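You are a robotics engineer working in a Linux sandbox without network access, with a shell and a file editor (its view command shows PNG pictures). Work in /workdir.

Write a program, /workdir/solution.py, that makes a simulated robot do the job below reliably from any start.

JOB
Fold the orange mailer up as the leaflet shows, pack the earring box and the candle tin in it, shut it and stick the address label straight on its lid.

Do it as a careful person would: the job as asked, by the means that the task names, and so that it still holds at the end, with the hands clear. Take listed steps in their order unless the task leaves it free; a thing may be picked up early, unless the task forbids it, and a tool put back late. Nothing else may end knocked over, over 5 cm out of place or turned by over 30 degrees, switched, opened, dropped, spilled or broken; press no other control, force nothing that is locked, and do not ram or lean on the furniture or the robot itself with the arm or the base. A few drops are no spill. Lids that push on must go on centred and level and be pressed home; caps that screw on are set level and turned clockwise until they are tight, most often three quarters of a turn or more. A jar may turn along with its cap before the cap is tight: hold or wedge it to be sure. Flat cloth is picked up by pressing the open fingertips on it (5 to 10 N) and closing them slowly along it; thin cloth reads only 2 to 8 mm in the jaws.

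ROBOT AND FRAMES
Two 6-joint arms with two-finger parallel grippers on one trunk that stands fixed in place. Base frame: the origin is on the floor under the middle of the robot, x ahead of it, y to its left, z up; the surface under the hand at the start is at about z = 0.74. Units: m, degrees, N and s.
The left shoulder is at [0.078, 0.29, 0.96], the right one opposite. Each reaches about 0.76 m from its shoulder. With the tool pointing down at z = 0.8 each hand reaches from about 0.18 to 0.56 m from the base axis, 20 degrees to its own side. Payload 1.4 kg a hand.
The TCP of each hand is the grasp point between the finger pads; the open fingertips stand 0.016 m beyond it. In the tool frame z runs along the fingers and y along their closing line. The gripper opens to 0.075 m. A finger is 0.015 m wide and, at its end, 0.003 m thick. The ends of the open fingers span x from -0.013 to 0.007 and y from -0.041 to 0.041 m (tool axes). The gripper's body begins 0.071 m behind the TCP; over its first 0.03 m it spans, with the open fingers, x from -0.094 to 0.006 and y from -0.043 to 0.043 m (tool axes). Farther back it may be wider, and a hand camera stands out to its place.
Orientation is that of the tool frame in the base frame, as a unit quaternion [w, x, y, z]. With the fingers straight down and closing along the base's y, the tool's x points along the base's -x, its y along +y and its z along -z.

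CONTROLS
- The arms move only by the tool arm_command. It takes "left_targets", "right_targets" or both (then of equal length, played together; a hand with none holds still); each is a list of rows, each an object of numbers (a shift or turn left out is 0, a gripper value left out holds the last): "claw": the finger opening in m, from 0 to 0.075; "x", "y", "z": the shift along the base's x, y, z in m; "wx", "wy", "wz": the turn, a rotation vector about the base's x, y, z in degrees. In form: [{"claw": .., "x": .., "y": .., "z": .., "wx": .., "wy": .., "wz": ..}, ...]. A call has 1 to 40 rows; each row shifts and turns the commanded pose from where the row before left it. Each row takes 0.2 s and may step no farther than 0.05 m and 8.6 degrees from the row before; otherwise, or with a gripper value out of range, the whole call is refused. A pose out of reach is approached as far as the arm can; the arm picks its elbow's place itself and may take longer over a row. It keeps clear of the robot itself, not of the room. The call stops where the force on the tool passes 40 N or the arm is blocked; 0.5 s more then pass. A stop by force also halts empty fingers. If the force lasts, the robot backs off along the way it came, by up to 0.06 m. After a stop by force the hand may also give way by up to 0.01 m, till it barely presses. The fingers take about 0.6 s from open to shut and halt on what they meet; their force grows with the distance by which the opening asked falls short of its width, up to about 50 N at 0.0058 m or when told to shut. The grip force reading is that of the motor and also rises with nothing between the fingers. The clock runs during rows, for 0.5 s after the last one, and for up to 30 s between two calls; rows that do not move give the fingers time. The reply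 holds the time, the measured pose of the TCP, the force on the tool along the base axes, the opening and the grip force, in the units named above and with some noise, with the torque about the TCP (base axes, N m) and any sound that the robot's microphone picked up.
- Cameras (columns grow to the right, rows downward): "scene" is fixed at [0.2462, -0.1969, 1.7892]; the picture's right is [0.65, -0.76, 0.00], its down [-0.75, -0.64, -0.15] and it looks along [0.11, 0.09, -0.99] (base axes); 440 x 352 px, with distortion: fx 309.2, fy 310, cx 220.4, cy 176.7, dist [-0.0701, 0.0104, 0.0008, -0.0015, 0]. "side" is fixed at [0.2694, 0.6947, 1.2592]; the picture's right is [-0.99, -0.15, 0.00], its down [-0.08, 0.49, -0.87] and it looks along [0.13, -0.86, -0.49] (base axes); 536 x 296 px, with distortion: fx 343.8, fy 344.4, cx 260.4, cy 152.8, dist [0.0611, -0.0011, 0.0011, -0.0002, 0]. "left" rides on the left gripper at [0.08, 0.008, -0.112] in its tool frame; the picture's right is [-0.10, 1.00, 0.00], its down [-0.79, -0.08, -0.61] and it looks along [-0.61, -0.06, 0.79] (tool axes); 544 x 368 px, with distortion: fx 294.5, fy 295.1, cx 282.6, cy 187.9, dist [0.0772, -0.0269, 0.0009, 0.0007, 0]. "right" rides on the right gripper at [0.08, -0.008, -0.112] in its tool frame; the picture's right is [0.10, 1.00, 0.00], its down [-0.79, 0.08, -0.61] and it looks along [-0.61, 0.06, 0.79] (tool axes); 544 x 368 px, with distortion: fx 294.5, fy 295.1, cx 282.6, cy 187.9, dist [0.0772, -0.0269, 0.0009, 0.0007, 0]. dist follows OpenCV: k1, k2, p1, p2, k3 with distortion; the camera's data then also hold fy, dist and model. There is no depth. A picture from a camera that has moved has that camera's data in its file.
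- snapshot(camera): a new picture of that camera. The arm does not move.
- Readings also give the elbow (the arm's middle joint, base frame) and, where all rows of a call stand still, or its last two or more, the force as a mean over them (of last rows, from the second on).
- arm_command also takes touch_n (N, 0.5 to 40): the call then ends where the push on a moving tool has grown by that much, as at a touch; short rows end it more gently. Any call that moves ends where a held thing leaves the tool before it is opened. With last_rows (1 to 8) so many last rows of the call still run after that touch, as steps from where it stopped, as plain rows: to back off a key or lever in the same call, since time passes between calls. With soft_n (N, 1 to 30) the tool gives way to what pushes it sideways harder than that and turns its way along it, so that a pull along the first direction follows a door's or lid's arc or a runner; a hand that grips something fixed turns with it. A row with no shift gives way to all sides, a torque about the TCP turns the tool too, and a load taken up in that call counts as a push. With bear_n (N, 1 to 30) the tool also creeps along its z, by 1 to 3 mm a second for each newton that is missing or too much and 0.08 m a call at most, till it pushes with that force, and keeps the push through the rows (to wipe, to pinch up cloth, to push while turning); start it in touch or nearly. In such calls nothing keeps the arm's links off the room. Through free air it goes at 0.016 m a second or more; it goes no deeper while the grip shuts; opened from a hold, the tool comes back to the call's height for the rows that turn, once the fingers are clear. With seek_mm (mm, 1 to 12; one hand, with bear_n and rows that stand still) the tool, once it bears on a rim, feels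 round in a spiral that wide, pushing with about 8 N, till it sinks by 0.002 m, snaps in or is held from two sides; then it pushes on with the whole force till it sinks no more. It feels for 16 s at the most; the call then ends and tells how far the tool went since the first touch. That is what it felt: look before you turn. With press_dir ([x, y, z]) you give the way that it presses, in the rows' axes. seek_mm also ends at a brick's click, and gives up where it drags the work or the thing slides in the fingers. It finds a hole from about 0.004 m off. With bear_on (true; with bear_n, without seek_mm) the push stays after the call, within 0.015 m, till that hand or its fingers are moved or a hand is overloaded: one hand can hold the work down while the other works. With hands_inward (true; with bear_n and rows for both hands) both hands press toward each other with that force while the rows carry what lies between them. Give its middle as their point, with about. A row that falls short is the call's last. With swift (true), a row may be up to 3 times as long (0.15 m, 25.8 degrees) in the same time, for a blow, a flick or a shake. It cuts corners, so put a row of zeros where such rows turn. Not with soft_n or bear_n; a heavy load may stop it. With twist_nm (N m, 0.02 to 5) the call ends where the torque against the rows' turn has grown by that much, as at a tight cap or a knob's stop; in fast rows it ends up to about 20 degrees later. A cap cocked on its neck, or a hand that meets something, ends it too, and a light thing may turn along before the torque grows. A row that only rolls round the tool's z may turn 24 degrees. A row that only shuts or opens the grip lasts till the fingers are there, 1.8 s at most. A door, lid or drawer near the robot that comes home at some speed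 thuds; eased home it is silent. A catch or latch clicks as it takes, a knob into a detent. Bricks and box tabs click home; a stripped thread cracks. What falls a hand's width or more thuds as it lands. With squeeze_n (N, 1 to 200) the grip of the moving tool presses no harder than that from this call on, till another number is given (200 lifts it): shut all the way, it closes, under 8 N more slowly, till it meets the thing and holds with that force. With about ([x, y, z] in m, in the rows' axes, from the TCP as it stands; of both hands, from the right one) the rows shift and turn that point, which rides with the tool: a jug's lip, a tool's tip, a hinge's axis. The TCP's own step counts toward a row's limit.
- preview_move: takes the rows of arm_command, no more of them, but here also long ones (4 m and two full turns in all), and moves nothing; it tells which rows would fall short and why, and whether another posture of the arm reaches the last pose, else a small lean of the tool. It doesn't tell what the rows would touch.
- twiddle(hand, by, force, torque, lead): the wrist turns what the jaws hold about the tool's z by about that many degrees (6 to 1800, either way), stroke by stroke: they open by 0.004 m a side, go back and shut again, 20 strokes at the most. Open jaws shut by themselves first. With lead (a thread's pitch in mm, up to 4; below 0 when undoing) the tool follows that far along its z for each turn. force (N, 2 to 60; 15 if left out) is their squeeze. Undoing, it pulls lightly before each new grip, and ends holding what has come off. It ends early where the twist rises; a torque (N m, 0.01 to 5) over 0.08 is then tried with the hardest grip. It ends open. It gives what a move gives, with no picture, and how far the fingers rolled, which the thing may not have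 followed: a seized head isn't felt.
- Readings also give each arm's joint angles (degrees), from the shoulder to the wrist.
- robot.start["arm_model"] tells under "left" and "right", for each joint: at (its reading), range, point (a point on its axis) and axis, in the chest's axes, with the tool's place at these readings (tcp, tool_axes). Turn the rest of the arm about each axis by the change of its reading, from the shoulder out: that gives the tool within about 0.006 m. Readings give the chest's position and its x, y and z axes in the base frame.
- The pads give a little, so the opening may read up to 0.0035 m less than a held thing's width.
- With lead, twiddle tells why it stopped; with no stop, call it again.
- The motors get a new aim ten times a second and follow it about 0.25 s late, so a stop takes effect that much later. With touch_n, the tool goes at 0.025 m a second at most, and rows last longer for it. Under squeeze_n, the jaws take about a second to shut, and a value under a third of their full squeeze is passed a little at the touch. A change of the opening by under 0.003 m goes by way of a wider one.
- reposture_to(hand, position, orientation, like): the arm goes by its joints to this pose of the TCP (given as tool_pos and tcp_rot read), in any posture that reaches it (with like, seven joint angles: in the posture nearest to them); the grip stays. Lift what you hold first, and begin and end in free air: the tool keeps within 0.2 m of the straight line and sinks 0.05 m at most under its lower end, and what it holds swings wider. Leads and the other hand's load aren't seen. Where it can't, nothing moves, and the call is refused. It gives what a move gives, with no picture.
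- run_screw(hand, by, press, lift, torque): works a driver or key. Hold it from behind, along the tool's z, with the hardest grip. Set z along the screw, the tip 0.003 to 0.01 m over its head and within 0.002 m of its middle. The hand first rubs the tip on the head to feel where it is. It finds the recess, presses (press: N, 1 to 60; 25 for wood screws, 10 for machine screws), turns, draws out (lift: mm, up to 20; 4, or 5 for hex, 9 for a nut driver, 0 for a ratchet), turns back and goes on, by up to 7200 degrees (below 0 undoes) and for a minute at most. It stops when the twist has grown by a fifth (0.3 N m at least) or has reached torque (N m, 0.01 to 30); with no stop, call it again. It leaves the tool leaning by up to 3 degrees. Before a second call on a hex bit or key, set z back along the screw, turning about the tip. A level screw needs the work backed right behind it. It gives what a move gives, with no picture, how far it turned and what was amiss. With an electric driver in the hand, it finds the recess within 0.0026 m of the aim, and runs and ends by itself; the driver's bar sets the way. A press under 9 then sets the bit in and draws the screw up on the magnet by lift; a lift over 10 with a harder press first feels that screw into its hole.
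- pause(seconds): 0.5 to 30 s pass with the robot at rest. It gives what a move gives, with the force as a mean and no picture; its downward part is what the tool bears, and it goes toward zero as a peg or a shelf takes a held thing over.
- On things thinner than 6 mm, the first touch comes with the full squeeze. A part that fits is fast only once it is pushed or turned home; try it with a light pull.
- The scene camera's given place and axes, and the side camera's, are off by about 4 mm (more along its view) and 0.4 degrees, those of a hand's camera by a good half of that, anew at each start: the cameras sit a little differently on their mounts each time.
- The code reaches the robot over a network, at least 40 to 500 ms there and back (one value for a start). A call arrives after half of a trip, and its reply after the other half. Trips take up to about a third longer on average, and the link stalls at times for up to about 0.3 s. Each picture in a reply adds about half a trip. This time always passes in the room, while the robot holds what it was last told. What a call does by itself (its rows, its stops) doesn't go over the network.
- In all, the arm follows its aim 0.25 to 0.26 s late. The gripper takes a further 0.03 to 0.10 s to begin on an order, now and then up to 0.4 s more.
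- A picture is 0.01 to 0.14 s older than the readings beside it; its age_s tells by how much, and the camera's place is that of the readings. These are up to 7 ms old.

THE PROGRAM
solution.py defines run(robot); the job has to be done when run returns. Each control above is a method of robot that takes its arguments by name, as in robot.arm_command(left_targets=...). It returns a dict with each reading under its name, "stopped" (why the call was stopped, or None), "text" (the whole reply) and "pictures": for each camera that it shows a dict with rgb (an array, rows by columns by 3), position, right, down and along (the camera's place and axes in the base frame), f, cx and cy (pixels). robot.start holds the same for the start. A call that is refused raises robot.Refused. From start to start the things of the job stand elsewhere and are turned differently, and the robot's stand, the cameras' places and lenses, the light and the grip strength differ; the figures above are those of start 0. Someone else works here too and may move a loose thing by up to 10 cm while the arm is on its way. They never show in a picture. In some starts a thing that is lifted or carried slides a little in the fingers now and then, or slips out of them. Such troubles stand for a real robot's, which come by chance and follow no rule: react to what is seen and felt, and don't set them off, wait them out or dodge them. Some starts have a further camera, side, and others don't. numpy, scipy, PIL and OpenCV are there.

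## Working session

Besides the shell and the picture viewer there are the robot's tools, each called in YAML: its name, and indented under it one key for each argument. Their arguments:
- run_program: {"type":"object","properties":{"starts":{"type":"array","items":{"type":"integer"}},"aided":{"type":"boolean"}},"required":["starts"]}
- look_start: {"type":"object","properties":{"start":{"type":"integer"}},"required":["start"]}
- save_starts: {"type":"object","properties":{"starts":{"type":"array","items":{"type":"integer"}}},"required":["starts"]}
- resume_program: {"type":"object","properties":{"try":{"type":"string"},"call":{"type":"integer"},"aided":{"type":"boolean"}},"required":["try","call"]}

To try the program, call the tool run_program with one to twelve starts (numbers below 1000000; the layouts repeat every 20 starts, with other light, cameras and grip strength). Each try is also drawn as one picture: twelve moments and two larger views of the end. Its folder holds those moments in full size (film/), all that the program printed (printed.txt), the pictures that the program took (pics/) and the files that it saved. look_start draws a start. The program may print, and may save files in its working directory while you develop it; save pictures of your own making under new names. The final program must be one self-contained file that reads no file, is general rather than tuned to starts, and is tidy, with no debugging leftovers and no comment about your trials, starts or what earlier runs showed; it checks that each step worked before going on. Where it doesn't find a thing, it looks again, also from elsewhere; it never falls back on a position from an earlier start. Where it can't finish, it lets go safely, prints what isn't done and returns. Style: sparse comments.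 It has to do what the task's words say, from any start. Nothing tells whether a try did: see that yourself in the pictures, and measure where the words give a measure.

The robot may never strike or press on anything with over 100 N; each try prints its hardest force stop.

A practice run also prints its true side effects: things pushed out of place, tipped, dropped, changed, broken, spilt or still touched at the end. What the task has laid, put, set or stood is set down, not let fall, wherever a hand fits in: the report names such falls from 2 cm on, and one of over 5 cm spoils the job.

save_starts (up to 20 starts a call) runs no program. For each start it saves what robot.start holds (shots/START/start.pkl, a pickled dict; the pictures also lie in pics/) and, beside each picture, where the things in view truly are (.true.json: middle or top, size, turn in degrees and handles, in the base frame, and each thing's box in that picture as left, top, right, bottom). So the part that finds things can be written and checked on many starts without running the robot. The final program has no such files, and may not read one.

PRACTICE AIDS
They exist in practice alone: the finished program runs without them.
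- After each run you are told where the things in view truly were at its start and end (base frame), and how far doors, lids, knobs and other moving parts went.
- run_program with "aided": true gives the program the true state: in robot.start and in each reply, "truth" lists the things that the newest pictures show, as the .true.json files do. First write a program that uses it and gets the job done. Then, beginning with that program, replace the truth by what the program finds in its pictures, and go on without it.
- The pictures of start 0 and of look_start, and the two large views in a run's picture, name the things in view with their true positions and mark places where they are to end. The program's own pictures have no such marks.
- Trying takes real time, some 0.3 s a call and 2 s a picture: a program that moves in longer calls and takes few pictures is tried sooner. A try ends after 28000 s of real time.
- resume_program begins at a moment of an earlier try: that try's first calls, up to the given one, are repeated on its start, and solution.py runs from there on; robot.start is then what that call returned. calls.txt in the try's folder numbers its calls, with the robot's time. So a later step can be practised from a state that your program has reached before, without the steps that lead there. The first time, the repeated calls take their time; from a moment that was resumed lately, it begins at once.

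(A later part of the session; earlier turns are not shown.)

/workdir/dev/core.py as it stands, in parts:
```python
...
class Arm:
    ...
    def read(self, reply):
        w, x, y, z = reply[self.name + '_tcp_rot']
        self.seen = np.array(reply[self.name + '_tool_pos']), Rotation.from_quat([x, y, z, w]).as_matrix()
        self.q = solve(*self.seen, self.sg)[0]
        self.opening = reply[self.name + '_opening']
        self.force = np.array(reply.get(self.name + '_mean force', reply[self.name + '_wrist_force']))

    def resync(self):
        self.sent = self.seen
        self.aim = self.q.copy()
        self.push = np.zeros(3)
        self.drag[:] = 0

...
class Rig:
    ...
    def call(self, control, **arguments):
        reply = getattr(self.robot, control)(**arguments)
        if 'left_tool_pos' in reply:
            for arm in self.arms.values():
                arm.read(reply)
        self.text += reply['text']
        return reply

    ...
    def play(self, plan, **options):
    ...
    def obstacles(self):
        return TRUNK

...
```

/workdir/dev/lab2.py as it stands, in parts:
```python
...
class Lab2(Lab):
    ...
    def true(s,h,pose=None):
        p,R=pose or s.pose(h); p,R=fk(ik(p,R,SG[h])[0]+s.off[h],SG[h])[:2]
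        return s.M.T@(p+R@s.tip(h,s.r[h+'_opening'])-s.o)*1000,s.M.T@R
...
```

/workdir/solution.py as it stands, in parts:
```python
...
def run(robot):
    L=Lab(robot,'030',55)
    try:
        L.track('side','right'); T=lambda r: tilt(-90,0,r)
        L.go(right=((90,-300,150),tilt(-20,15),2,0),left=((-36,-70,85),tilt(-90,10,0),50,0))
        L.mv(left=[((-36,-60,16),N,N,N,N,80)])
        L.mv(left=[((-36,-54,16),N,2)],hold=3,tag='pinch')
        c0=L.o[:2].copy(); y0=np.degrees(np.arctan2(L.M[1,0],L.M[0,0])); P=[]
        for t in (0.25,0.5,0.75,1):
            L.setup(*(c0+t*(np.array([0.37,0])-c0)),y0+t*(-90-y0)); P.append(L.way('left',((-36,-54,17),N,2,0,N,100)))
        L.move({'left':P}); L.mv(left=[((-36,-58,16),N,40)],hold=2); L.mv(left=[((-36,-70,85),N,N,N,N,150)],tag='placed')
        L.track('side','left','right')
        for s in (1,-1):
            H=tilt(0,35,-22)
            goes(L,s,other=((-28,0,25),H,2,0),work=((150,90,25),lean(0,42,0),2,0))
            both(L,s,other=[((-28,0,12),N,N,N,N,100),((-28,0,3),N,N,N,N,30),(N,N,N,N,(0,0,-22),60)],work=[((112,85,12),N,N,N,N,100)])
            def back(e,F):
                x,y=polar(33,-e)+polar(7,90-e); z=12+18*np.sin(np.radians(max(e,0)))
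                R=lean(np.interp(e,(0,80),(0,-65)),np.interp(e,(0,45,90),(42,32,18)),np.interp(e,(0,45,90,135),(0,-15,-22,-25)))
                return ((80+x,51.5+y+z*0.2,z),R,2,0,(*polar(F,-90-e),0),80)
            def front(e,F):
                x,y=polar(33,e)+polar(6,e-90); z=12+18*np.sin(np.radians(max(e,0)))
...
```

```bash
cd /workdir/dev; cat core.py card.py
```

```text
import numpy as np
import cv2
from scipy.spatial.transform import Rotation

TABLE = 0.74
HANDS = ('left', 'right')
SIDE = {'left': 1, 'right': -1}


class Trouble(Exception):
    pass


# ---------------------------------------------------------------- geometry

def rx(a):
    c, s = np.cos(np.radians(a)), np.sin(np.radians(a))
    return np.array([[1, 0, 0], [0, c, -s], [0, s, c]])


def ry(a):
    c, s = np.cos(np.radians(a)), np.sin(np.radians(a))
    return np.array([[c, 0, s], [0, 1, 0], [-s, 0, c]])


def rz(a):
    c, s = np.cos(np.radians(a)), np.sin(np.radians(a))
    return np.array([[c, -s, 0], [s, c, 0], [0, 0, 1]])


def turn(v):
    return cv2.Rodrigues(np.radians(np.asarray(v, float)))[0]


def unturn(R):
    return np.degrees(Rotation.from_matrix(R).as_rotvec())


def wrap(a):
    return (a + 180) % 360 - 180


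def polar(r, a):
    return r * np.array([np.cos(np.radians(a)), np.sin(np.radians(a))])


DOWN = np.diag([-1.0, 1.0, -1.0])


def tilt(az, pitch=0, roll=0):
    """Tool down, its slanted side facing az degrees left of +y; pitch tips it that way, roll to its left."""
    return rz(90 + az) @ ry(-pitch) @ rx(roll) @ DOWN


# ---------------------------------------------------------------- arms

LIMITS = np.array([[-148, 173], [-88, 118], [2, 175], [-88, 88], [2, 178], [-118, 118]], float)
STIFFNESS = np.array([85, 85, 85, 15, 15, 12.0])
DEAD_BAND = np.array([0.27, 0.75, 0.46, 0.42, 0.42, 0.42])
UPPER, FORE, WRIST, BEND = 0.264, 0.2525, 0.0744, 13.65
FLANGE = np.array([0.044, 0, 0.1663])
TIP = np.array([-0.001, 0, 0.016])


def chain(q, sg):
    """TCP, tool axes, and a point and direction of each joint's axis."""
    o = np.array([0.06, sg * 0.3, 0.9609])
    R = rz(-sg * q[0])
    points, axes = [o], [np.array([0, 0, -sg * 1.0])]
    for step, angle in (((0.02, 0, 0), q[1]), ((0, 0, UPPER), q[2] - BEND), ((0, 0, FORE), q[3] + BEND)):
        o = o + R @ step
        points.append(o)
        axes.append(R[:, 1])
        R = R @ ry(angle)
    o = o + WRIST * R[:, 2]
    axes.append(-sg * R[:, 0])
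    R = R @ rx(-sg * (q[4] - 90))
    axes.append(-sg * R[:, 2])
    R = R @ rz(-sg * q[5])
    return o + R @ FLANGE, R, np.array(points + [o, o]), np.array(axes)


def solve(p, R, sg):
    """Joint angles for a TCP pose, and the room left to the limits (mm of stretch or degrees)."""
    w = p - R @ FLANGE - [0.06, sg * 0.3, 0.9609]
    az = np.degrees(np.arctan2(w[1], w[0]))
    M = rz(-az) @ R
    pitch = np.arctan2(M[0, 2], M[2, 2]) % (2 * np.pi)
    r = np.hypot(w[0], w[1]) - 0.02 - WRIST * np.sin(pitch)
    z = w[2] - WRIST * np.cos(pitch)
    e = np.arccos(np.clip((r * r + z * z - UPPER ** 2 - FORE ** 2) / (2 * UPPER * FORE), -1, 1))
    q2 = np.degrees(np.arctan2(r, z) - np.arctan2(FORE * np.sin(e), UPPER + FORE * np.cos(e)))
    q3 = np.degrees(e) + BEND
    q = np.array([-sg * az, q2, q3, np.degrees(pitch) - q2 - q3,
                  90 + sg * np.degrees(np.arcsin(np.clip(M[1, 2], -1, 1))),
                  -sg * np.degrees(np.arctan2(M[1, 0], M[1, 1]))])
    room = min((q - LIMITS[:, 0]).min(), (LIMITS[:, 1] - q).min(), 1000 * (UPPER + FORE - np.hypot(r, z)))
    return q, room


BLADE = np.array([(-1, 2, 13, 4), (-5, 3, 3, 7), (-3, 5, -12, 9), (-19, 5, -12, 9), (-5, 8, -33, 12), (-25, 8, -33, 12),
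                  (-42, 8, -33, 12), (-6, 12, -55, 14), (-32, 12, -55, 14), (-58, 12, -55, 14), (-82, 12, -58, 13)]) / 1000
PALM = np.array([(x, y, -76, 17) for x in (-80, -56, -32, -8) for y in (-28, 0, 28)]
                + [(-44, 0, z, 33) for z in (-105, -130, -155, -180)]
                + [(x, 0, -122, 10) for x in (0, 20, 40, 60)] + [(90, 0, -123, 25)]) / 1000
TRUNK = [(np.eye(3), np.array([0, 0, 0.87]), np.array([0.145, 0.45, 0.025])),
         (np.eye(3), np.array([0, 0, 1.2]), np.array([0.07, 0.07, 0.35]))]


def spheres(q, sg, claw):
    """Centres and radii of spheres that cover an arm from its elbow on."""
    p, R, J, axes = chain(q, sg)
    blade = BLADE + [0, claw / 2, 0, 0]
    hand = np.vstack([blade, blade * [1, -1, 1, 1], PALM])
    links = np.vstack([J[4] + np.outer([-0.015, 0.03, 0.07], sg * axes[4]), J[3] + np.outer([-0.015, 0.015], axes[3]),
                       np.linspace(J[2], J[3], 7)[:-1]])
    return np.vstack([p + hand[:, :3] @ R.T, links]), np.r_[hand[:, 3], np.full(len(links), 0.038)]


def gap(body, boxes):
    """The least distance of the spheres from the table and the boxes (stacked axes, centres, half sizes)."""
    centres, radii = body
    R, c, half = boxes
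    out = np.maximum(np.abs((centres - c[:, None]) @ R) - half[:, None], 0)
    return min((np.sqrt((out * out).sum(2)) - radii).min(), (centres[:, 2] - radii).min() - TABLE)


def apart(a, b):
    return (np.linalg.norm(a[0][:, None] - b[0], axis=2) - a[1][:, None] - b[1]).min()


def route(start, goal, room, margin):
    """Joint waypoints that keep room(q) over the margin, except close to the two ends."""
    lever = np.resize([7, 7, 5, 4, 3, 2.0], len(start)) / 1000
    far = lambda a, b: np.linalg.norm((a - b) * lever)
    ends = [(q, room(q) - 0.003) for q in (start, goal)]

    def free(a, b):
        steps = np.linspace(a, b, int(far(a, b) / 0.012) + 2)[1:]
        return all(room(q) >= min([margin] + [r + 0.15 * far(q, e) for e, r in ends]) for q in steps)

    if free(start, goal):
        return [start, goal]
    if len(start) > 6:
        return None
    rng = np.random.default_rng(0)
    trees = [[[start]], [[goal]]]
    for k in range(1500):
        spread = 15 + k / 15
        aim = np.clip(start + rng.random() * (goal - start) + spread * rng.uniform(-1, 1, 6), *(LIMITS + [5, -5]).T)
        a = min(trees[k % 2], key=lambda path: far(path[-1], aim))
        q = a[-1] + (aim - a[-1]) * min(1, 0.08 / far(aim, a[-1]))
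        if solve(*chain(q, 1)[:2], 1)[1] < 4 or q[2] < BEND + 10 or not free(a[-1], q):
            continue
        trees[k % 2].append(a + [q])
        b = min(trees[1 - k % 2], key=lambda path: far(path[-1], q))
        if free(q, b[-1]):
            path = (a + [q] + b[::-1])[::1 - 2 * (k % 2)]
            for _ in range(40):
                i, j = np.sort(rng.uniform(0, len(path) - 1, 2))
                u, v = (path[int(t)] + t % 1 * (path[int(t) + 1] - path[int(t)]) for t in (i, j))
                if int(j) > int(i) and free(u, v):
                    path = path[:int(i) + 1] + [u, v] + path[int(j) + 1:]
            return path
    return None


class Way:
    """A waypoint: a fingertip's place (finger +1 or -1, 0 for their middle) and the force it exerts."""

    def __init__(self, tip, R, claw, finger=0, force=(0, 0, 0), speed=0.15):
        self.R, self.claw, self.speed = R, claw, speed
        self.force = np.asarray(force, float)
        self.tip = np.asarray(tip, float)
        self.p = self.tip - R @ (TIP + [0, finger * claw / 2, 0])


class Arm:
    def __init__(self, name, reply):
        self.name, self.sg = name, SIDE[name]
        self.offset = np.zeros(6)
        self.bias = np.zeros(6)
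        self.drag = np.zeros(6)
        self.read(reply)
        self.claw = self.opening
        self.resync()

    def read(self, reply):
        w, x, y, z = reply[self.name + '_tcp_rot']
        self.seen = np.array(reply[self.name + '_tool_pos']), Rotation.from_quat([x, y, z, w]).as_matrix()
        self.q = solve(*self.seen, self.sg)[0]
        self.opening = reply[self.name + '_opening']
        self.force = np.array(reply.get(self.name + '_mean force', reply[self.name + '_wrist_force']))

    def resync(self):
        self.sent = self.seen
        self.aim = self.q.copy()
        self.push = np.zeros(3)
        self.drag[:] = 0

    def pose(self):
        return chain(self.q + self.offset, self.sg)[:2]

    def tip(self, finger=0):
        p, R = self.pose()
        return p + R @ (TIP + [0, finger * self.opening / 2, 0])

    def aimed(self):
        return chain(self.aim + self.offset, self.sg)[:2]

    def give(self, q, force):
        """Joint deflections that make the fingertip exert this force."""
        p, R, points, axes = chain(q, self.sg)
        return np.degrees(np.cross(axes, p + R @ TIP - points) @ force / STIFFNESS)

    def steps(self, a, b):
        """How many rows the leg from state a to waypoint b needs."""
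        p, R, force = a
        q = solve(b.p, b.R, self.sg)[0]
        sunk = np.linalg.norm(chain(q + self.give(q, b.force - force), self.sg)[0] - chain(q, self.sg)[0])
        far = np.linalg.norm(b.p - p) + sunk
        spin = np.linalg.norm(unturn(b.R @ R.T))
        return int(np.ceil(max(far / (0.2 * b.speed), spin / min(6.0, 1.0 + 45 * b.speed), 1) - 1e-6))

    def rows(self, p, R, force, claw):
        q = solve(p, R, self.sg)[0] - self.offset
        self.drag = np.clip(self.drag + (q - self.aim) / 0.08, -1, 1)
        self.aim, self.push, self.claw = q, force, claw
        p, R = chain(q + self.drag * DEAD_BAND - self.bias + self.give(q, force), self.sg)[:2]
        shift, spin = p - self.sent[0], unturn(R @ self.sent[1].T)
        scale = min(1, 0.049 / (np.linalg.norm(shift) + 1e-9), 8.5 / (np.linalg.norm(spin) + 1e-9))
        shift, spin = shift * scale, spin * scale
        self.sent = self.sent[0] + shift, turn(spin) @ self.sent[1]
        row = dict(zip(('x', 'y', 'z', 'wx', 'wy', 'wz'), map(float, np.r_[shift, spin])))
        return dict(row, claw=float(np.clip(claw, 0, 0.075)))


class Rig:
    def __init__(self, robot):
        self.robot = robot
        self.arms = {h: Arm(h, robot.start) for h in HANDS}
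        self.text = ''

    def call(self, control, **arguments):
        reply = getattr(self.robot, control)(**arguments)
        if 'left_tool_pos' in reply:
            for arm in self.arms.values():
                arm.read(reply)
        self.text += reply['text']
        return reply

    def move(self, paths, hold=0, **options):
        """Plays the hands' waypoints leg by leg together. Returns why it stopped early, or None."""
        self.text = ''
        arms = [self.arms[h] for h in paths]
        state = {a.name: (*a.aimed(), a.push) for a in arms}
        plan = {a.name: [] for a in arms}
        for leg in range(max(map(len, paths.values()))):
            ways = {a.name: paths[a.name][min(leg, len(paths[a.name]) - 1)] for a in arms}
            n = max(a.steps(state[a.name], ways[a.name]) for a in arms)
            for a in arms:
                (p, R, force), w = state[a.name], ways[a.name]
                spin = unturn(w.R @ R.T)
                for t in np.arange(1, n + 1) / n:
                    plan[a.name].append((p + t * (w.p - p), turn(t * spin) @ R, force + t * (w.force - force), w.claw))
                state[a.name] = w.p, w.R, w.force
        return self.play({h: rows + rows[-1:] * hold for h, rows in plan.items()}, **options)

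    def play(self, plan, **options):
        arms = [self.arms[h] for h in plan]
        for first in range(0, len(plan[arms[0].name]), 40):
            rows = {a.name + '_targets': [a.rows(*s) for s in plan[a.name][first:first + 40]] for a in arms}
            reply = self.call('arm_command', **rows, **options)
            if reply['stopped'] or 'out of reach' in reply['text']:
                for a in arms:
                    a.resync()
                return reply['stopped'] or 'out of reach'
        return None

    def obstacles(self):
        return TRUNK

    def travel(self, goals, margin=0.02):
        """Takes the hands through free air to these waypoints, together where they can, else in the given order."""
        arms = [self.arms[h] for h in goals]
        boxes = [np.array(v) for v in zip(*self.obstacles())]
        ends = []
        for a in arms:
            q, room = solve(goals[a.name].p, goals[a.name].R, a.sg)
            if room < 0:
                raise Trouble(f'the {a.name} hand cannot reach {goals[a.name].tip.round(3)}')
            ends.append(q)

        def room(q):
            body = {a.name: spheres(a.q + a.offset, a.sg, a.claw) for a in self.arms.values() if a not in arms}
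            for a, joints in zip(arms, q.reshape(-1, 6)):
                body[a.name] = spheres(joints, a.sg, max(a.claw, goals[a.name].claw))
            return min([gap(body[h], boxes) for h in goals] + [apart(*body.values()) - 0.012])

        path = route(np.concatenate([a.aim + a.offset for a in arms]), np.concatenate(ends), room, margin)
        if path is None and len(arms) > 1:
            for h in goals:
                self.travel({h: goals[h]}, margin)
            return
        if path is None:
            raise Trouble(f'no free way for the {arms[0].name} hand')
        fine = np.vstack([path[:1]] + [np.linspace(a, b, 12)[1:] for a, b in zip(path, path[1:])]).reshape(-1, len(arms), 6)
        cost = np.full(len(fine) - 1, 1e-6)
        for k, a in enumerate(arms):
            poses = [chain(q, a.sg)[:2] for q in fine[:, k]]
            cost = np.maximum(cost, [max(np.linalg.norm(p1 - p0) / 0.042, np.linalg.norm(unturn(R1 @ R0.T)) / 7.5)
                                     for (p0, R0), (p1, R1) in zip(poses, poses[1:])])
        clock = np.r_[0, np.cumsum(cost)]
        ticks = np.linspace(0, clock[-1], int(clock[-1]) + 2)[1:]
        plan = {}
        for k, a in enumerate(arms):
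            joints = np.array([np.interp(ticks, clock, column) for column in fine[:, k].T]).T
            plan[a.name] = [(*chain(q, a.sg)[:2], np.zeros(3), goals[a.name].claw) for q in joints]
        stop = self.play(plan)
        if stop:
            raise Trouble(f'a move through free air was stopped: {stop}')

    def settle(self, *hands, within=0.001):
        """Takes out what friction and sag have left, for hands in free air."""
        for _ in range(3):
            rows = {}
            for a in map(self.arms.get, hands):
                (p, R), (p0, R0) = a.aimed(), a.pose()
                if np.linalg.norm(p - p0) < within:
                    continue
                miss = a.aim - a.q
                moved = np.abs(a.drag) > 0.99
                a.bias = np.clip(a.bias - np.where(moved, miss, 0), -2, 2)
                a.drag = np.where(np.abs(miss) > 0.06, np.sign(miss), a.drag)
                rows[a.name + '_targets'] = [a.rows(p, R, a.push, a.claw)]
            if not rows:
                return
            self.call('arm_command', **rows)
from core import *

# ---------------------------------------------------------------- the mailer (mm; x right, y toward the lid)

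CARD = 3.0


def _both(half):
    return half + [(-x, y) for x, y in half[::-1]]


def _panels():
    """name: (parent, a point of its crease, the crease's axis, outline in the flat blank)"""
    ear = [(79.8, 55), (124.5, 55), (127, 57.5), (127, 91), (103, 105), (79.8, 107)]
    panels = {
        'base': (None, (0, 0), (0, 0), _both([(83.2, -51.5), (83.2, 51.5)])),
        'front': ('base', (0, -51.5), (-1, 0),
                  _both([(2, -98.7), (7.5, -101.5), (11, -109.5), (79.8, -109.5), (79.8, -51.5)])),
        'back': ('base', (0, 51.5), (1, 0), _both([(79.8, 51.5), (79.8, 109.3)])),
        'lid': ('back', (0, 109.3), (1, 0), _both([(72, 109.3), (72, 209)])),
        'flap': ('lid', (0, 209), (1, 0), _both([(67, 209), (67, 243), (65.5, 250), (61, 256.5), (54, 260), (48, 261)])),
    }
    for s, end in ((1, '+'), (-1, '-')):
        for name, parent, x, outline in (
                ('outer', 'base', 83.2, [(83.2, -53), (141.2, -53), (141.2, 53), (83.2, 53)]),
                ('top', 'outer' + end, 141.2, [(141.2, -48.7), (148, -48.7), (148, 48.7), (141.2, 48.7)]),
                ('inner', 'top' + end, 148, [(148, -48.5), (204.5, -46), (204.5, -11), (207, -9), (207, 9), (204.5, 11),
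                                             (204.5, 46), (148, 48.5)]),
                ('front ear', 'front', 79.8, [(x, -y) for x, y in ear[::-1]]),
                ('back ear', 'back', 79.8, ear),
                ('wing', 'lid', 72, [(72, 111), (80, 112.5), (88, 116), (97, 122.5), (105, 131), (113, 142), (121, 154),
                                     (121, 185), (72, 201.5)])):
            panels[name + end] = parent, (s * x, 0), (0, -s), [(s * x, y) for x, y in outline[::s]]
    return {n: (p, np.r_[o, CARD / 2], np.r_[a, 0.0], np.c_[np.array(v), np.full(len(v), CARD / 2)])
            for n, (p, o, a, v) in panels.items()}


PANELS = _panels()


def fold(angles, R=np.eye(3), t=np.zeros(3)):
    """Each panel's rotation and shift from the flat blank, for these crease angles and this pose of the base."""
    frames = {'base': (R, t)}
    for name, (parent, origin, axis, _) in PANELS.items():
        if parent:
            Rp, tp = frames[parent]
            Rc = Rp @ turn(axis * angles.get(name, 0.0))
            frames[name] = Rc, tp + (Rp - Rc) @ origin
    return frames


def panel_boxes(frames):
    """Bounding boxes (axes, centre, half size) of the panels, in metres."""
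    boxes = []
    for name, (R, t) in frames.items():
        low, high = PANELS[name][3].min(0), PANELS[name][3].max(0)
        boxes.append((R, (R @ (low + high) / 2 + t) / 1000, (high - low + [0, 0, CARD]) / 2000))
    return boxes
```

```bash
cd /workdir/dev; cat lab3.py dry.py m.py
```

```text
from core import *
import pickle,glob
np.set_printoptions(suppress=True,linewidth=200)
OFF17={'left':np.array([0.66,-1.55,2.4,-2.63,0.72,1.49]),'right':np.array([-0.94,0.66,0.12,0.72,-0.99,-2.21])}
N=None
TRUE={'front wall':'front','back wall':'back','lid':'lid','tuck flap':'flap',**{a+' '+b:c+d for a,d in(('right','+'),('left','-')) for b,c in(('front ear','front ear'),('back ear','back ear'),('outer wall','outer'),('wall top','top'),('inner wall','inner'),('lid wing','wing'))}}
class Lab(Rig):
    """fingertip places in mm in the mailer's frame"""
    def __init__(s,robot,run=None,n=0):
        Rig.__init__(s,robot); s.n=n; s.log=[]; s.states={}; s.last={}; s.truth={}
        if run:
            s.states={k:v for k,v in pickle.load(open(glob.glob('/workdir/runs/%s_*/states.pkl'%run)[0],'rb')).items() if k<=n}
            s.__dict__.update(pickle.loads(s.states[n]))
    def keep(s): s.states[s.n]=pickle.dumps({k:v for k,v in s.__dict__.items() if k not in('robot','log','states','n')})
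    def call(s,control,**a):
        if control!='arm_command': s.keep()
        r=Rig.call(s,control,**a); s.n+=1
        if 'truth' in r: s.truth={t['name']:t for t in r['truth']}
        s.known={**getattr(s,'known',{}),**s.truth}
        s.log.append((control,r,{h:a.q.copy() for h,a in s.arms.items()},{h:a.opening for h,a in s.arms.items()}))
        notes=[l for l in r['text'].split('\n') if not l.startswith(('t:','left_','right_','chest','truth','stops so far','stopped')) and 'joints allow' not in l]
        if control!='snapshot' and (r['stopped'] or notes): print('  !',s.n,r['stopped'],notes)
        return r
    def move(s,*a,**k): s.keep(); return Rig.move(s,*a,**k)
    def save(s): s.keep(); pickle.dump(s.log,open('log.pkl','wb')); pickle.dump(s.states,open('states.pkl','wb'))
    def setup(s,cx,cy,yaw,off=None):
        s.o=np.array([cx,cy,TABLE]); s.M=rz(yaw)
        if off:
            for h in HANDS: s.arms[h].offset=off[h]
    def way(s,h,w):
        """w=(xyz, R, claw, finger, force, speed); R, claw, finger, speed are sticky"""
        w=list(w)+[None]*6; l=s.last.get(h,[None,None,40,0,None,150])
        for k in (0,1,2,3,5):
            if w[k] is None: w[k]=l[k]
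        s.last[h]=w[:6]
        W=Way(s.o+s.M@(np.array(w[0],float)/1000),s.M@w[1],w[2]/1000,w[3],s.M@np.array((0,0,0) if w[4] is None else w[4],float),w[5]/1000)
        q,room=solve(W.p,W.R,SIDE[h])
        if room<2: print('  REACH',h,np.round(w[0]),q.round(),round(room,1))
        return W
    def mv(s,left=None,right=None,tag='',settle=False,**kw):
        paths={h:[s.way(h,w) for w in p] for h,p in (('left',left),('right',right)) if p}
        stop=s.move(paths,**kw)
        if stop and 'touch_n' not in kw: raise Trouble('stopped at call %d: %s'%(s.n,stop))
        if settle: s.settle(*(paths if settle is True else [settle]))
        for h in paths if tag and not getattr(s.robot,'dry',0) else ():
            a=s.arms[h]
            print(s.n,tag,h[0],'cmd',np.round(s.last[h][0]).astype(int),'at',(s.M.T@(a.tip(s.last[h][3])-s.o)*1000).round(1),'F',(s.M.T@a.force).round().astype(int),'op',round(a.opening*1000,1),s.state() if h==list(paths)[-1] else '')
    def angles(s): return {v:s.known['orange mailer '+k]['now'] for k,v in TRUE.items() if 'orange mailer '+k in s.known}
    def obstacles(s):
        I=np.eye(3); B=TRUNK+[(I,np.array([0.433,-0.323,0.778]),np.array([0.075,0.06,0.04])),(I,np.array([0.8,0,0.9]),np.array([0.12,0.4,0.2]))]
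        B+=[(I,np.array(s.known[n]['centre']),np.array([0.033,0.033,0.009])) for n in ('earring box','candle tin') if n in s.known]
        return B+panel_boxes(fold({**s.angles(),**getattr(s,'assume',{})},s.M,s.o*1000))
    def go(s,tag='',margin=0.02,**goals):
        s.keep(); s.travel({h:s.way(h,w) for h,w in goals.items()},margin)
    def ang(s,n): return s.known.get('orange mailer '+n,{}).get('now',np.nan)
    def state(s):
        T=s.truth; ab=lambda n:''.join(w[0] if w not in ('lid','wing') else w[:2] for w in n.split()[2:])
        m=T.get('orange mailer'); pos=''
        if m: pos='%s y%+.0f t%s'%((s.M.T@(np.array(m['centre'])-s.o)*1000).round().astype(int),wrap(m['yaw']-np.degrees(np.arctan2(s.M[1,0],s.M[0,0]))),m['tilt'])
        return '| '+pos+' '+' '.join('%s=%.0f'%(ab(n),t['now']) for n,t in sorted(T.items()) if 'now' in t and n.startswith('orange') and abs(t['now'])>0.9)
    def see(s,*cams):
        T={}
        for c in cams or ('side',): s.call('snapshot',camera=c); T.update(s.truth)
        s.truth=T
        if not getattr(s.robot,'dry',0): print('  ',s.n,'SEE',s.state())
        return T
    def track(s,*cams):
        if getattr(s.robot,'dry',0) and getattr(s.robot,'tracked',0): return s.see(*cams)
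        if getattr(s.robot,'dry',0): s.robot.tracked=1
        m=(s.see(*cams) if cams else s.truth)['orange mailer']; s.setup(*m['centre'][:2],m['yaw'])
    def pause(s,t): s.call('pause',seconds=t)
from card import *
def on(panel,ang,pose,pt,R):
    Rp,tp=fold(ang,*pose)[panel]; return Rp@np.array(pt,float)+tp,Rp@R
def tipped(a):
    R=rx(-a); o=np.array([0,51.5,1.5]); return R,o-R@o
FLAT=(np.eye(3),np.zeros(3))
def backframe(L):
    m=L.truth['orange mailer back wall']['centre']; yaw=L.truth['orange mailer']['yaw']
    c=np.array(m[:2])-(rz(yaw)@[0,0.0804,0])[:2]; L.setup(*c,yaw)
def lean(az,lx,ly): return turn((-ly,lx,0))@tilt(az)
MIR=np.diag([-1.,1,1])
def mir(path,s):
    """mirror a right-side path to the left (s=-1)"""
    if s>0: return path
    out=[]
    for w in path:
        w=list(w)+[None]*(6-len(w))
        if w[0] is not None: w[0]=MIR@np.array(w[0],float)
        if w[1] is not None: w[1]=MIR@w[1]@np.diag([1.,-1,1])
        if w[3] is not None: w[3]=-w[3]
        if w[4] is not None: w[4]=MIR@np.array(w[4],float)
        out.append(w)
    return out
def both(L,s,work=None,other=None,**k):
    w,o=('right','left') if s>0 else ('left','right')
    L.mv(**{h:mir(p,s) for h,p in ((w,work),(o,other)) if p},**k)
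def goes(L,s,work=None,other=None,**k):
    w,o=('right','left') if s>0 else ('left','right')
    L.go(**{h:mir([p],s)[0] for h,p in ((o,other),(w,work)) if p},**k)
"""dry.py: runs ../solution.py against an ideal mock, from the state that its Lab(robot,'RUN',N) names"""
import sys,re,os,time; from lab3 import *
src=open('/workdir/solution.py').read(); run,n=re.search(r"Lab\(robot,'(\d+)',(\d+)\)",src).groups(); n=int(n)
st=pickle.loads(pickle.load(open(glob.glob('/workdir/runs/%s_*/states.pkl'%run)[0],'rb'))[n])
class Mock:
    dry=1
    def __init__(s):
        s.a=st['arms']; s.P={h:[*a.sent,a.claw] for h,a in s.a.items()}; s.t=0; s.rows=0; s.start=s.reply(); s.worst=1
    def reply(s):
        r={'stopped':None,'text':'','truth':list({**st.get('known',{}),**st['truth']}.values())}
        for h,(p,R,c) in s.P.items():
            x,y,z,w=Rotation.from_matrix(R).as_quat(); r.update({h+'_tool_pos':p,h+'_tcp_rot':[w,x,y,z],h+'_opening':c,h+'_wrist_force':[0,0,0]})
        return r
    def arm_command(s,**k):
        for i in range(len(k.get('left_targets') or k['right_targets'])):
            s.t+=0.2; B={}
            for h in HANDS:
                if h+'_targets' in k:
                    r=k[h+'_targets'][i]; p,R,c=s.P[h]; s.P[h]=[p+[r['x'],r['y'],r['z']],turn([r['wx'],r['wy'],r['wz']])@R,r['claw']]
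                q,room=solve(*s.P[h][:2],SIDE[h]); B[h]=spheres(q+s.a[h].offset,SIDE[h],s.P[h][2])
                if room<1: s.note('LIMIT %s %s'%(h,q.round()))
                if gap(B[h],[np.array(v) for v in zip(*TRUNK)])<0 and (B[h][0][:,0]-B[h][1]).min()<0.145: s.note('TRUNK? %s'%h)
            if apart(*B.values())<0.01: s.note('ARMS %.0f'%(1000*apart(*B.values())))
        s.t+=0.7; return s.reply()
    def note(s,m):
        f=sys._getframe()
        while f.f_code.co_filename!='solution.py': f=f.f_back
        key=(f.f_lineno,m[:8])
        if key not in seen: seen.add(key); print('line',f.f_lineno,m)
    def snapshot(s,**k): return {'stopped':None,'text':'','truth':s.reply()['truth']}
    def pause(s,seconds): s.t+=seconds; return s.reply()
seen=set(); os.chdir('/tmp'); g={}; exec(compile(src,'solution.py','exec'),g); m=Mock(); t0=time.time(); g['run'](m); print('dry ok: %.0f s robot, %.0f s cpu'%(m.t,time.time()-t0))
#!/usr/bin/env python3
"""m.py RUN cam[,cam] [scale] [cols] [first] [last] [crop x0,y0,x1,y1]: montage of a run's pictures into v/a.png"""
import sys,os; from tools import *
run=sorted(glob.glob('/workdir/runs/%s*'%sys.argv[1]))[-1] if sys.argv[1]!='-' else sorted(glob.glob('/workdir/runs/*'),key=os.path.getmtime)[-1]
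cams=sys.argv[2].split(','); A=sys.argv[3:]+[None]*6
fs=sorted(f for c in cams for f in glob.glob(f'{run}/pics/*_{c}.png') if not f.endswith(f'000_{c}.png'))
fs=fs[int(A[2]) if A[2] else None:int(A[3]) if A[3] and A[3]!='e' else None]
ims=[]
for f in fs:
    im=np.array(Image.open(f).convert('RGB'))
    if 'left' in f or 'right' in f: im=im[::-1,::-1]
    elif A[4]: x0,y0,x1,y1=map(int,A[4].split(',')); im=im[y0:y1,x0:x1]
    sc=float(A[0] or 1); im=cv2.resize(np.ascontiguousarray(im),None,fx=sc,fy=sc,interpolation=cv2.INTER_CUBIC if sc>1 else cv2.INTER_AREA)
    cv2.putText(im,os.path.basename(f)[:-4],(4,14),0,0.5,(0,255,0),1); ims.append(im)
montage(ims,int(A[1] or 3),'/workdir/v/a.png'); print(run,len(ims))
```

```bash
cd /workdir; ls v start0/pics shots/17 shots/17/pics; sed -i "s/and 'joints allow' not in l\]/and 'joints allow' not in l and l.strip()]/" dev/lab3.py; sed -i "s/H=tilt(0,35,-22)/H=tilt(0,28,-22)/; s/np.array(\[0.37,0\])/np.array([0.38,0])/" solution.py; cd dev; python dry.py; python - <<'E'
import json
t=json.load(open('/workdir/shots/17/pics/000_scene.true.json'))
print(json.dumps(t)[:6000])
E
```

```text
shots/17:
pics
start.pkl

shots/17/pics:
000_left.json
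000_left.png
000_left.true.json
000_right.json
000_right.png
000_right.true.json
000_scene.json
000_scene.png
000_scene.true.json
000_side.json
000_side.png
000_side.true.json

start0/pics:
000_left.json
000_left.png
000_right.json
000_right.png
000_scene.json
000_scene.png
000_side.json
000_side.png

v:
a.png
b.png
s0_left.png
s0_right.png
s0_scene.png
s0_side.png
scenes0.png
scenes1.png
tops.png
dry ok: 88 s robot, 1 s cpu
{"time_s": 0.0, "things": [{"name": "orange mailer", "centre": [0.376, -0.01, 0.741], "size": [0.166, 0.103, 0.003], "yaw": -97.0, "tilt": 0, "foot_top_z": [0.74, 0.743], "box": [187, 177, 244, 229]}, {"name": "earring box", "centre": [0.351, 0.301, 0.748], "size": [0.056, 0.04, 0.017], "yaw": -130.0, "tilt": 0, "foot_top_z": [0.74, 0.757], "box": [293, 231, 313, 253]}, {"name": "orange mailer inside", "top": [0.38, -0.011, 0.743], "size": [0.122, 0.076], "yaw": -97.0}, {"name": "candle tin", "centre": [0.451, 0.268, 0.748], "size": [0.047, 0.047, 0.017], "yaw": -139.0, "tilt": 0, "foot_top_z": [0.74, 0.757], "box": [272, 256, 288, 272]}, {"name": "address label", "centre": [0.388, -0.325, 0.815], "size": [0.056, 0.076, 0.0], "yaw": -88.0, "tilt": 0, "foot_top_z": [0.815, 0.816], "box": [120, 140, 146, 164]}, {"name": "orange mailer right front ear", "centre": [0.285, -0.102, 0.741], "handles": [[0.286, -0.119, 0.741]], "moves": "turns", "axis": [-0.99, 0.12, 0.0], "pivot": [0.285, -0.079, 0.741], "now": -0.0, "shut_open": [90.0, 0.0], "box": [197, 161, 216, 176]}, {"name": "orange mailer front wall", "centre": [0.296, 0.0, 0.741], "moves": "turns", "axis": [0.12, 0.99, 0.0], "pivot": [0.325, -0.004, 0.741], "now": 0.0, "shut_open": [90.0, 0.0], "box": [207, 166, 254, 204]}, {"name": "orange mailer right outer wall", "centre": [0.362, -0.122, 0.741],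 "moves": "turns", "axis": [-0.99, 0.12, 0.0], "pivot": [0.366, -0.093, 0.741], "now": -0.0, "shut_open": [90.0, 0.0], "box": [173, 166, 206, 199]}, {"name": "orange mailer right wall top", "centre": [0.358, -0.154, 0.741], "moves": "turns", "axis": [-0.99, 0.12, 0.0], "pivot": [0.358, -0.15, 0.741], "now": -0.0, "shut_open": [90.0, 0.0], "box": [173, 167, 192, 188]}, {"name": "orange mailer right inner wall", "centre": [0.354, -0.185, 0.741], "handles": [[0.351, -0.206, 0.741]], "moves": "turns", "axis": [-0.99, 0.12, 0.0], "pivot": [0.357, -0.157, 0.741], "now": -0.0, "shut_open": [90.0, 0.0], "box": [161, 159, 191, 187]}, {"name": "orange mailer left inner wall", "centre": [0.398, 0.165, 0.741], "handles": [[0.4, 0.186, 0.741]], "moves": "turns", "axis": [0.99, -0.12, 0.0], "pivot": [0.394, 0.137, 0.741], "now": -0.0, "shut_open": [90.0, 0.0], "box": [243, 217, 273, 250]}, {"name": "orange mailer left wall top", "centre": [0.394, 0.134, 0.741], "moves": "turns", "axis": [0.99, -0.12, 0.0], "pivot": [0.394, 0.13, 0.741], "now": -0.0, "shut_open": [90.0, 0.0], "box": [241, 216, 260, 240]}, {"name": "orange mailer left front ear", "centre": [0.31, 0.101, 0.741], "handles": [[0.316, 0.118, 0.741]], "moves": "turns", "axis": [0.99, -0.12, 0.0], "pivot": [0.305, 0.079, 0.741], "now": -0.0, "shut_open": [90.0, 0.0], "box": [245, 192, 262, 211]}, {"name": "orange mailer left outer wall", "centre": [0.39, 0.102, 0.741], "moves": "turns", "axis": [0.99, -0.12, 0.0], "pivot": [0.386, 0.073, 0.741], "now": -0.0, "shut_open": [90.0, 0.0], "box": [226, 204, 260, 240]}, {"name": "orange mailer right back ear", "centre": [0.442, -0.121, 0.741], "handles": [[0.436, -0.138, 0.741]], "moves": "turns", "axis": [-0.99, 0.12, 0.0], "pivot": [0.447, -0.099, 0.741], "now": 0.0, "shut_open":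 [90.0, 0.0], "box": [169, 192, 186, 212]}, {"name": "orange mailer back wall", "centre": [0.456, -0.02, 0.741], "moves": "turns", "axis": [-0.12, -0.99, 0.0], "pivot": [0.427, -0.016, 0.741], "now": -0.0, "shut_open": [90.0, 0.0], "box": [176, 199, 226, 242]}]}
```

View /workdir/start0/pics/000_side.png

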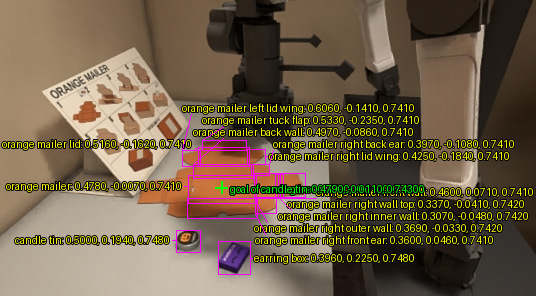

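resume_program:
  try: "030_start17"
  call: 55
  aided: true

```text
start 17: the program crashed; ended at 130 s after 6 calls; force stops 0; side effects: order box front is still touched; picture: runs/032_start17/film.png
truly, at the start (base frame, m): orange mailer middle [0.376, -0.01, 0.741], turned -97.0 degrees; earring box middle [0.351, 0.301, 0.748], turned -130.0 degrees; orange mailer inside top [0.38, -0.011, 0.743], turned -97.0 degrees; candle tin middle [0.451, 0.268, 0.748], turned -139.0 degrees; address label middle [0.388, -0.325, 0.815], turned -88.0 degrees; orange mailer right front ear middle [0.285, -0.102, 0.741], turned to -0.0 degrees (shut 90.0, open 0.0); orange mailer front wall middle [0.296, 0.0, 0.741], turned to 0.0 degrees (shut 90.0, open 0.0); orange mailer right outer wall middle [0.362, -0.122, 0.741], turned to -0.0 degrees (shut 90.0, open 0.0); orange mailer right wall top middle [0.358, -0.154, 0.741], turned to -0.0 degrees (shut 90.0, open 0.0); orange mailer right inner wall middle [0.354, -0.185, 0.741], turned to -0.0 degrees (shut 90.0, open 0.0); orange mailer left inner wall middle [0.398, 0.165, 0.741], turned to -0.0 degrees (shut 90.0, open 0.0); orange mailer left wall top middle [0.394, 0.134, 0.741], turned to -0.0 degrees (shut 90.0, open 0.0); orange mailer left front ear middle [0.31, 0.101, 0.741], turned to -0.0 degrees (shut 90.0, open 0.0); orange mailer left outer wall middle [0.39, 0.102, 0.741], turned to -0.0 degrees (shut 90.0, open 0.0); orange mailer right back ear middle [0.442, -0.121, 0.741], turned to 0.0 degrees (shut 90.0, open 0.0); orange mailer back wall middle [0.456, -0.02, 0.741], turned to -0.0 degrees (shut 90.0, open 0.0)
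truly, at the end (base frame, m): orange mailer middle [0.383, -0.023, 0.742], turned -24.0 degrees; earring box middle [0.351, 0.301, 0.748], turned -130.0 degrees; orange mailer inside top [0.385, -0.02, 0.743], turned -24.0 degrees; candle tin middle [0.451, 0.268, 0.748], turned -139.0 degrees; address label middle [0.388, -0.325, 0.815], turned -88.0 degrees; orange mailer front wall middle [0.362, -0.071, 0.77], turned to 88.2 degrees (shut 90.0, open 0.0); orange mailer left front ear middle [0.268, -0.03, 0.769], turned to 0.1 degrees (shut 90.0, open 0.0); orange mailer left outer wall middle [0.28, 0.022, 0.742], turned to 0.2 degrees (shut 90.0, open 0.0); orange mailer left wall top middle [0.251, 0.035, 0.742], turned to 0.0 degrees (shut 90.0, open 0.0); orange mailer back wall middle [0.409, 0.036, 0.767], turned to 62.1 degrees (shut 90.0, open 0.0); orange mailer left back ear middle [0.315, 0.077, 0.766], turned to -0.0 degrees (shut 90.0, open 0.0); orange mailer right front ear middle [0.455, -0.113, 0.769], turned to 0.0 degrees (shut 90.0, open 0.0); orange mailer left inner wall middle [0.222, 0.048, 0.742], turned to 0.0 degrees (shut 90.0, open 0.0); label feeder middle [0.433, -0.323, 0.777], turned -88.0 degrees; orange mailer right outer wall middle [0.486, -0.069, 0.742], turned to 0.2 degrees (shut 90.0, open 0.0); orange mailer lid middle [0.424, 0.07, 0.837], turned to -0.1 degrees (shut 90.0, open 0.0)
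truly, parts that move: orange mailer right front ear turns from 90 (shut) to 0 (open) degrees: -0 at the start, -0 to -0 on the way, 0 at the end; orange mailer front wall turns from 90 (shut) to 0 (open) degrees: 0 at the start, 0 to 88.2 on the way, 88.2 at the end; orange mailer right outer wall turns from 90 (shut) to 0 (open) degrees: -0 at the start, -0 to 0.3 on the way, 0.2 at the end; orange mailer right wall top turns from 90 (shut) to 0 (open) degrees: -0 at the start, -0 to -0 on the way, -0 at the end; orange mailer right inner wall turns from 90 (shut) to 0 (open) degrees: -0 at the start, -0 to -0 on the way, -0 at the end; orange mailer left inner wall turns from 90 (shut) to 0 (open) degrees: -0 at the start, -0 to -0 on the way, 0 at the end; orange mailer left wall top turns from 90 (shut) to 0 (open) degrees: -0 at the start, -0 to -0 on the way, 0 at the end; orange mailer left front ear turns from 90 (shut) to 0 (open) degrees: -0 at the start, -0 to 0.1 on the way, 0.1 at the end
  ! 61 stopped in row 4 (left hand): the held thing left the tool; the commanded pose is now the measured one []
Traceback (most recent call last):
  File "solution.py", line 9, in run
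    L.mv(left=[((-36,-54,16),N,2)],hold=3,tag='pinch')
    ~~~~^^^^^^^^^^^^^^^^^^^^^^^^^^^^^^^^^^^^^^^^^^^^^^
  File "/workdir/dev/lab3.py", line 43, in mv
    if stop and 'touch_n' not in kw: raise Trouble('stopped at call %d: %s'%(s.n,stop))
                                     ^^^^^^^^^^^^^^^^^^^^^^^^^^^^^^^^^^^^^^^^^^^^^^^^^^
core.Trouble: stopped at call 61: stopped in row 4 (left hand): the held thing left the tool; the commanded pose is now the measured one
```

```bash
cd /workdir; cat runs/032_start17/printed.txt | head -30; cat runs/032_start17/calls.txt | tail -8; python - <<'E'
import pickle,sys
sys.path.insert(0,'dev')
L=pickle.load(open('runs/032_start17/log.pkl','rb'))
print(L[-1][1]['text'][:1500])
E
```

```text
  ! 61 stopped in row 4 (left hand): the held thing left the tool; the commanded pose is now the measured one []
Traceback (most recent call last):
  File "solution.py", line 9, in run
    L.mv(left=[((-36,-54,16),N,2)],hold=3,tag='pinch')
    ~~~~^^^^^^^^^^^^^^^^^^^^^^^^^^^^^^^^^^^^^^^^^^^^^^
  File "/workdir/dev/lab3.py", line 43, in mv
    if stop and 'touch_n' not in kw: raise Trouble('stopped at call %d: %s'%(s.n,stop))
                                     ^^^^^^^^^^^^^^^^^^^^^^^^^^^^^^^^^^^^^^^^^^^^^^^^^^
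core.Trouble: stopped at call 61: stopped in row 4 (left hand): the held thing left the tool; the commanded pose is now the measured one
54 118.8 s arm_command
55 120.4 s arm_command
56 120.5 s snapshot
57 120.7 s snapshot
58 123.4 s arm_command
59 126.3 s arm_command
60 128.0 s arm_command
61 129.5 s arm_command
t: 129.5
left_tool_pos: [0.3287, -0.0521, 0.7692]
left_tcp_rot: [0.075, 0.215, 0.974, -0.011]
left_wrist_force: [-0.7, 0.3, 0.5]
left_mean force: [1.65, -2.72, 0.12]
left_wrist_torque: [0.06, -0.08, -0.05]
left_opening: 0.003
left_gripper_force: 4.1
left_joint angles: [51.8, 50.9, 0.0, 79.5, 42.2, 94.5, 26.6]
left_elbow: [0.1972, 0.1246, 1.1299]
right_tool_pos: [0.3331, -0.3404, 0.89]
right_tcp_rot: [0.128, -0.374, 0.918, 0.015]
right_wrist_force: [-1.3, 0.0, -0.4]
right_mean force: [2.15, 0.23, 0.09]
right_wrist_torque: [0.02, -0.02, -0.03]
right_opening: 0.0021
right_gripper_force: 0.0
right_joint angles: [-6.6, -0.7, 0.0, 125.4, 43.2, 81.4, -50.0]
right_elbow: [0.0733, -0.3018, 1.2248]
left joints allow a turn about the tool's z of: [150.0, -90.0]
chest position: [0.0, -0.0001, 0.9601]
chest axes: [[1.0, 0.0, 0.0], [0.0, 1.0, 0.0], [0.0, 0.0, 1.0]]
stopped in row 4 (left hand): the held thing left the tool; the commanded pose is now the measured one
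```

View /workdir/runs/032_start17/film.png

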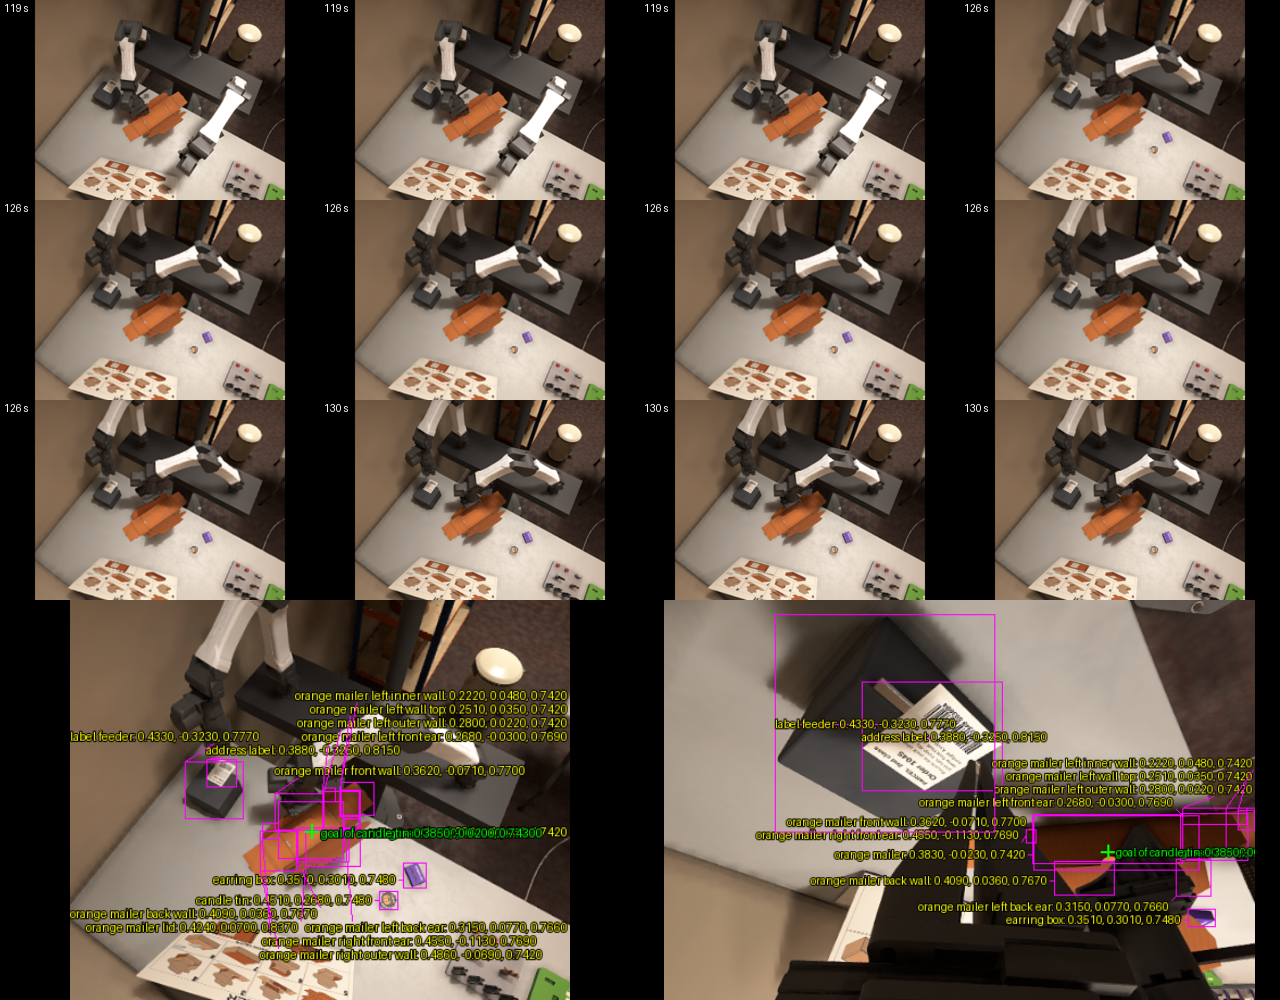

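```bash
cd /workdir/dev; python - <<'E'
s=open('core.py').read()
old=s[s.index("    def play(self, plan, **options):"):s.index("    def obstacles(self):")]
new='''    def play(self, plan, carrying=False, **options):
        arms = [self.arms[h] for h in plan]
        first = 0
        while first < len(plan[arms[0].name]):
            rows = {a.name + '_targets': [a.rows(*s) for s in plan[a.name][first:first + 40]] for a in arms}
            reply = self.call('arm_command', **rows, **options)
            stop = reply['stopped'] or ('out of reach' if 'out of reach' in reply['text'] else None)
            if not stop:
                first += 40
                continue
            for a in arms:
                a.resync()
            row = re.search(r'row (\\d+)', stop)
            if carrying or 'left the tool' not in stop or not row:
                return stop
            first += max(int(row.group(1)) - 1, 1)
        return None

'''
s=s.replace(old,new).replace("import numpy as np\nimport cv2\n","import re\n\nimport cv2\nimport numpy as np\n")
open('core.py','w').write(s)
E
cd ..; sed -i "s/((-36,-54,16),N,2)\],hold=3/((-36,-54,16),N,0)],hold=3/; s/((-36,-54,17),N,2,0,N,100)/((-36,-54,17),N,0,0,N,100)/" solution.py; cd dev; python dry.py
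```

```text
dry ok: 88 s robot, 1 s cpu
```

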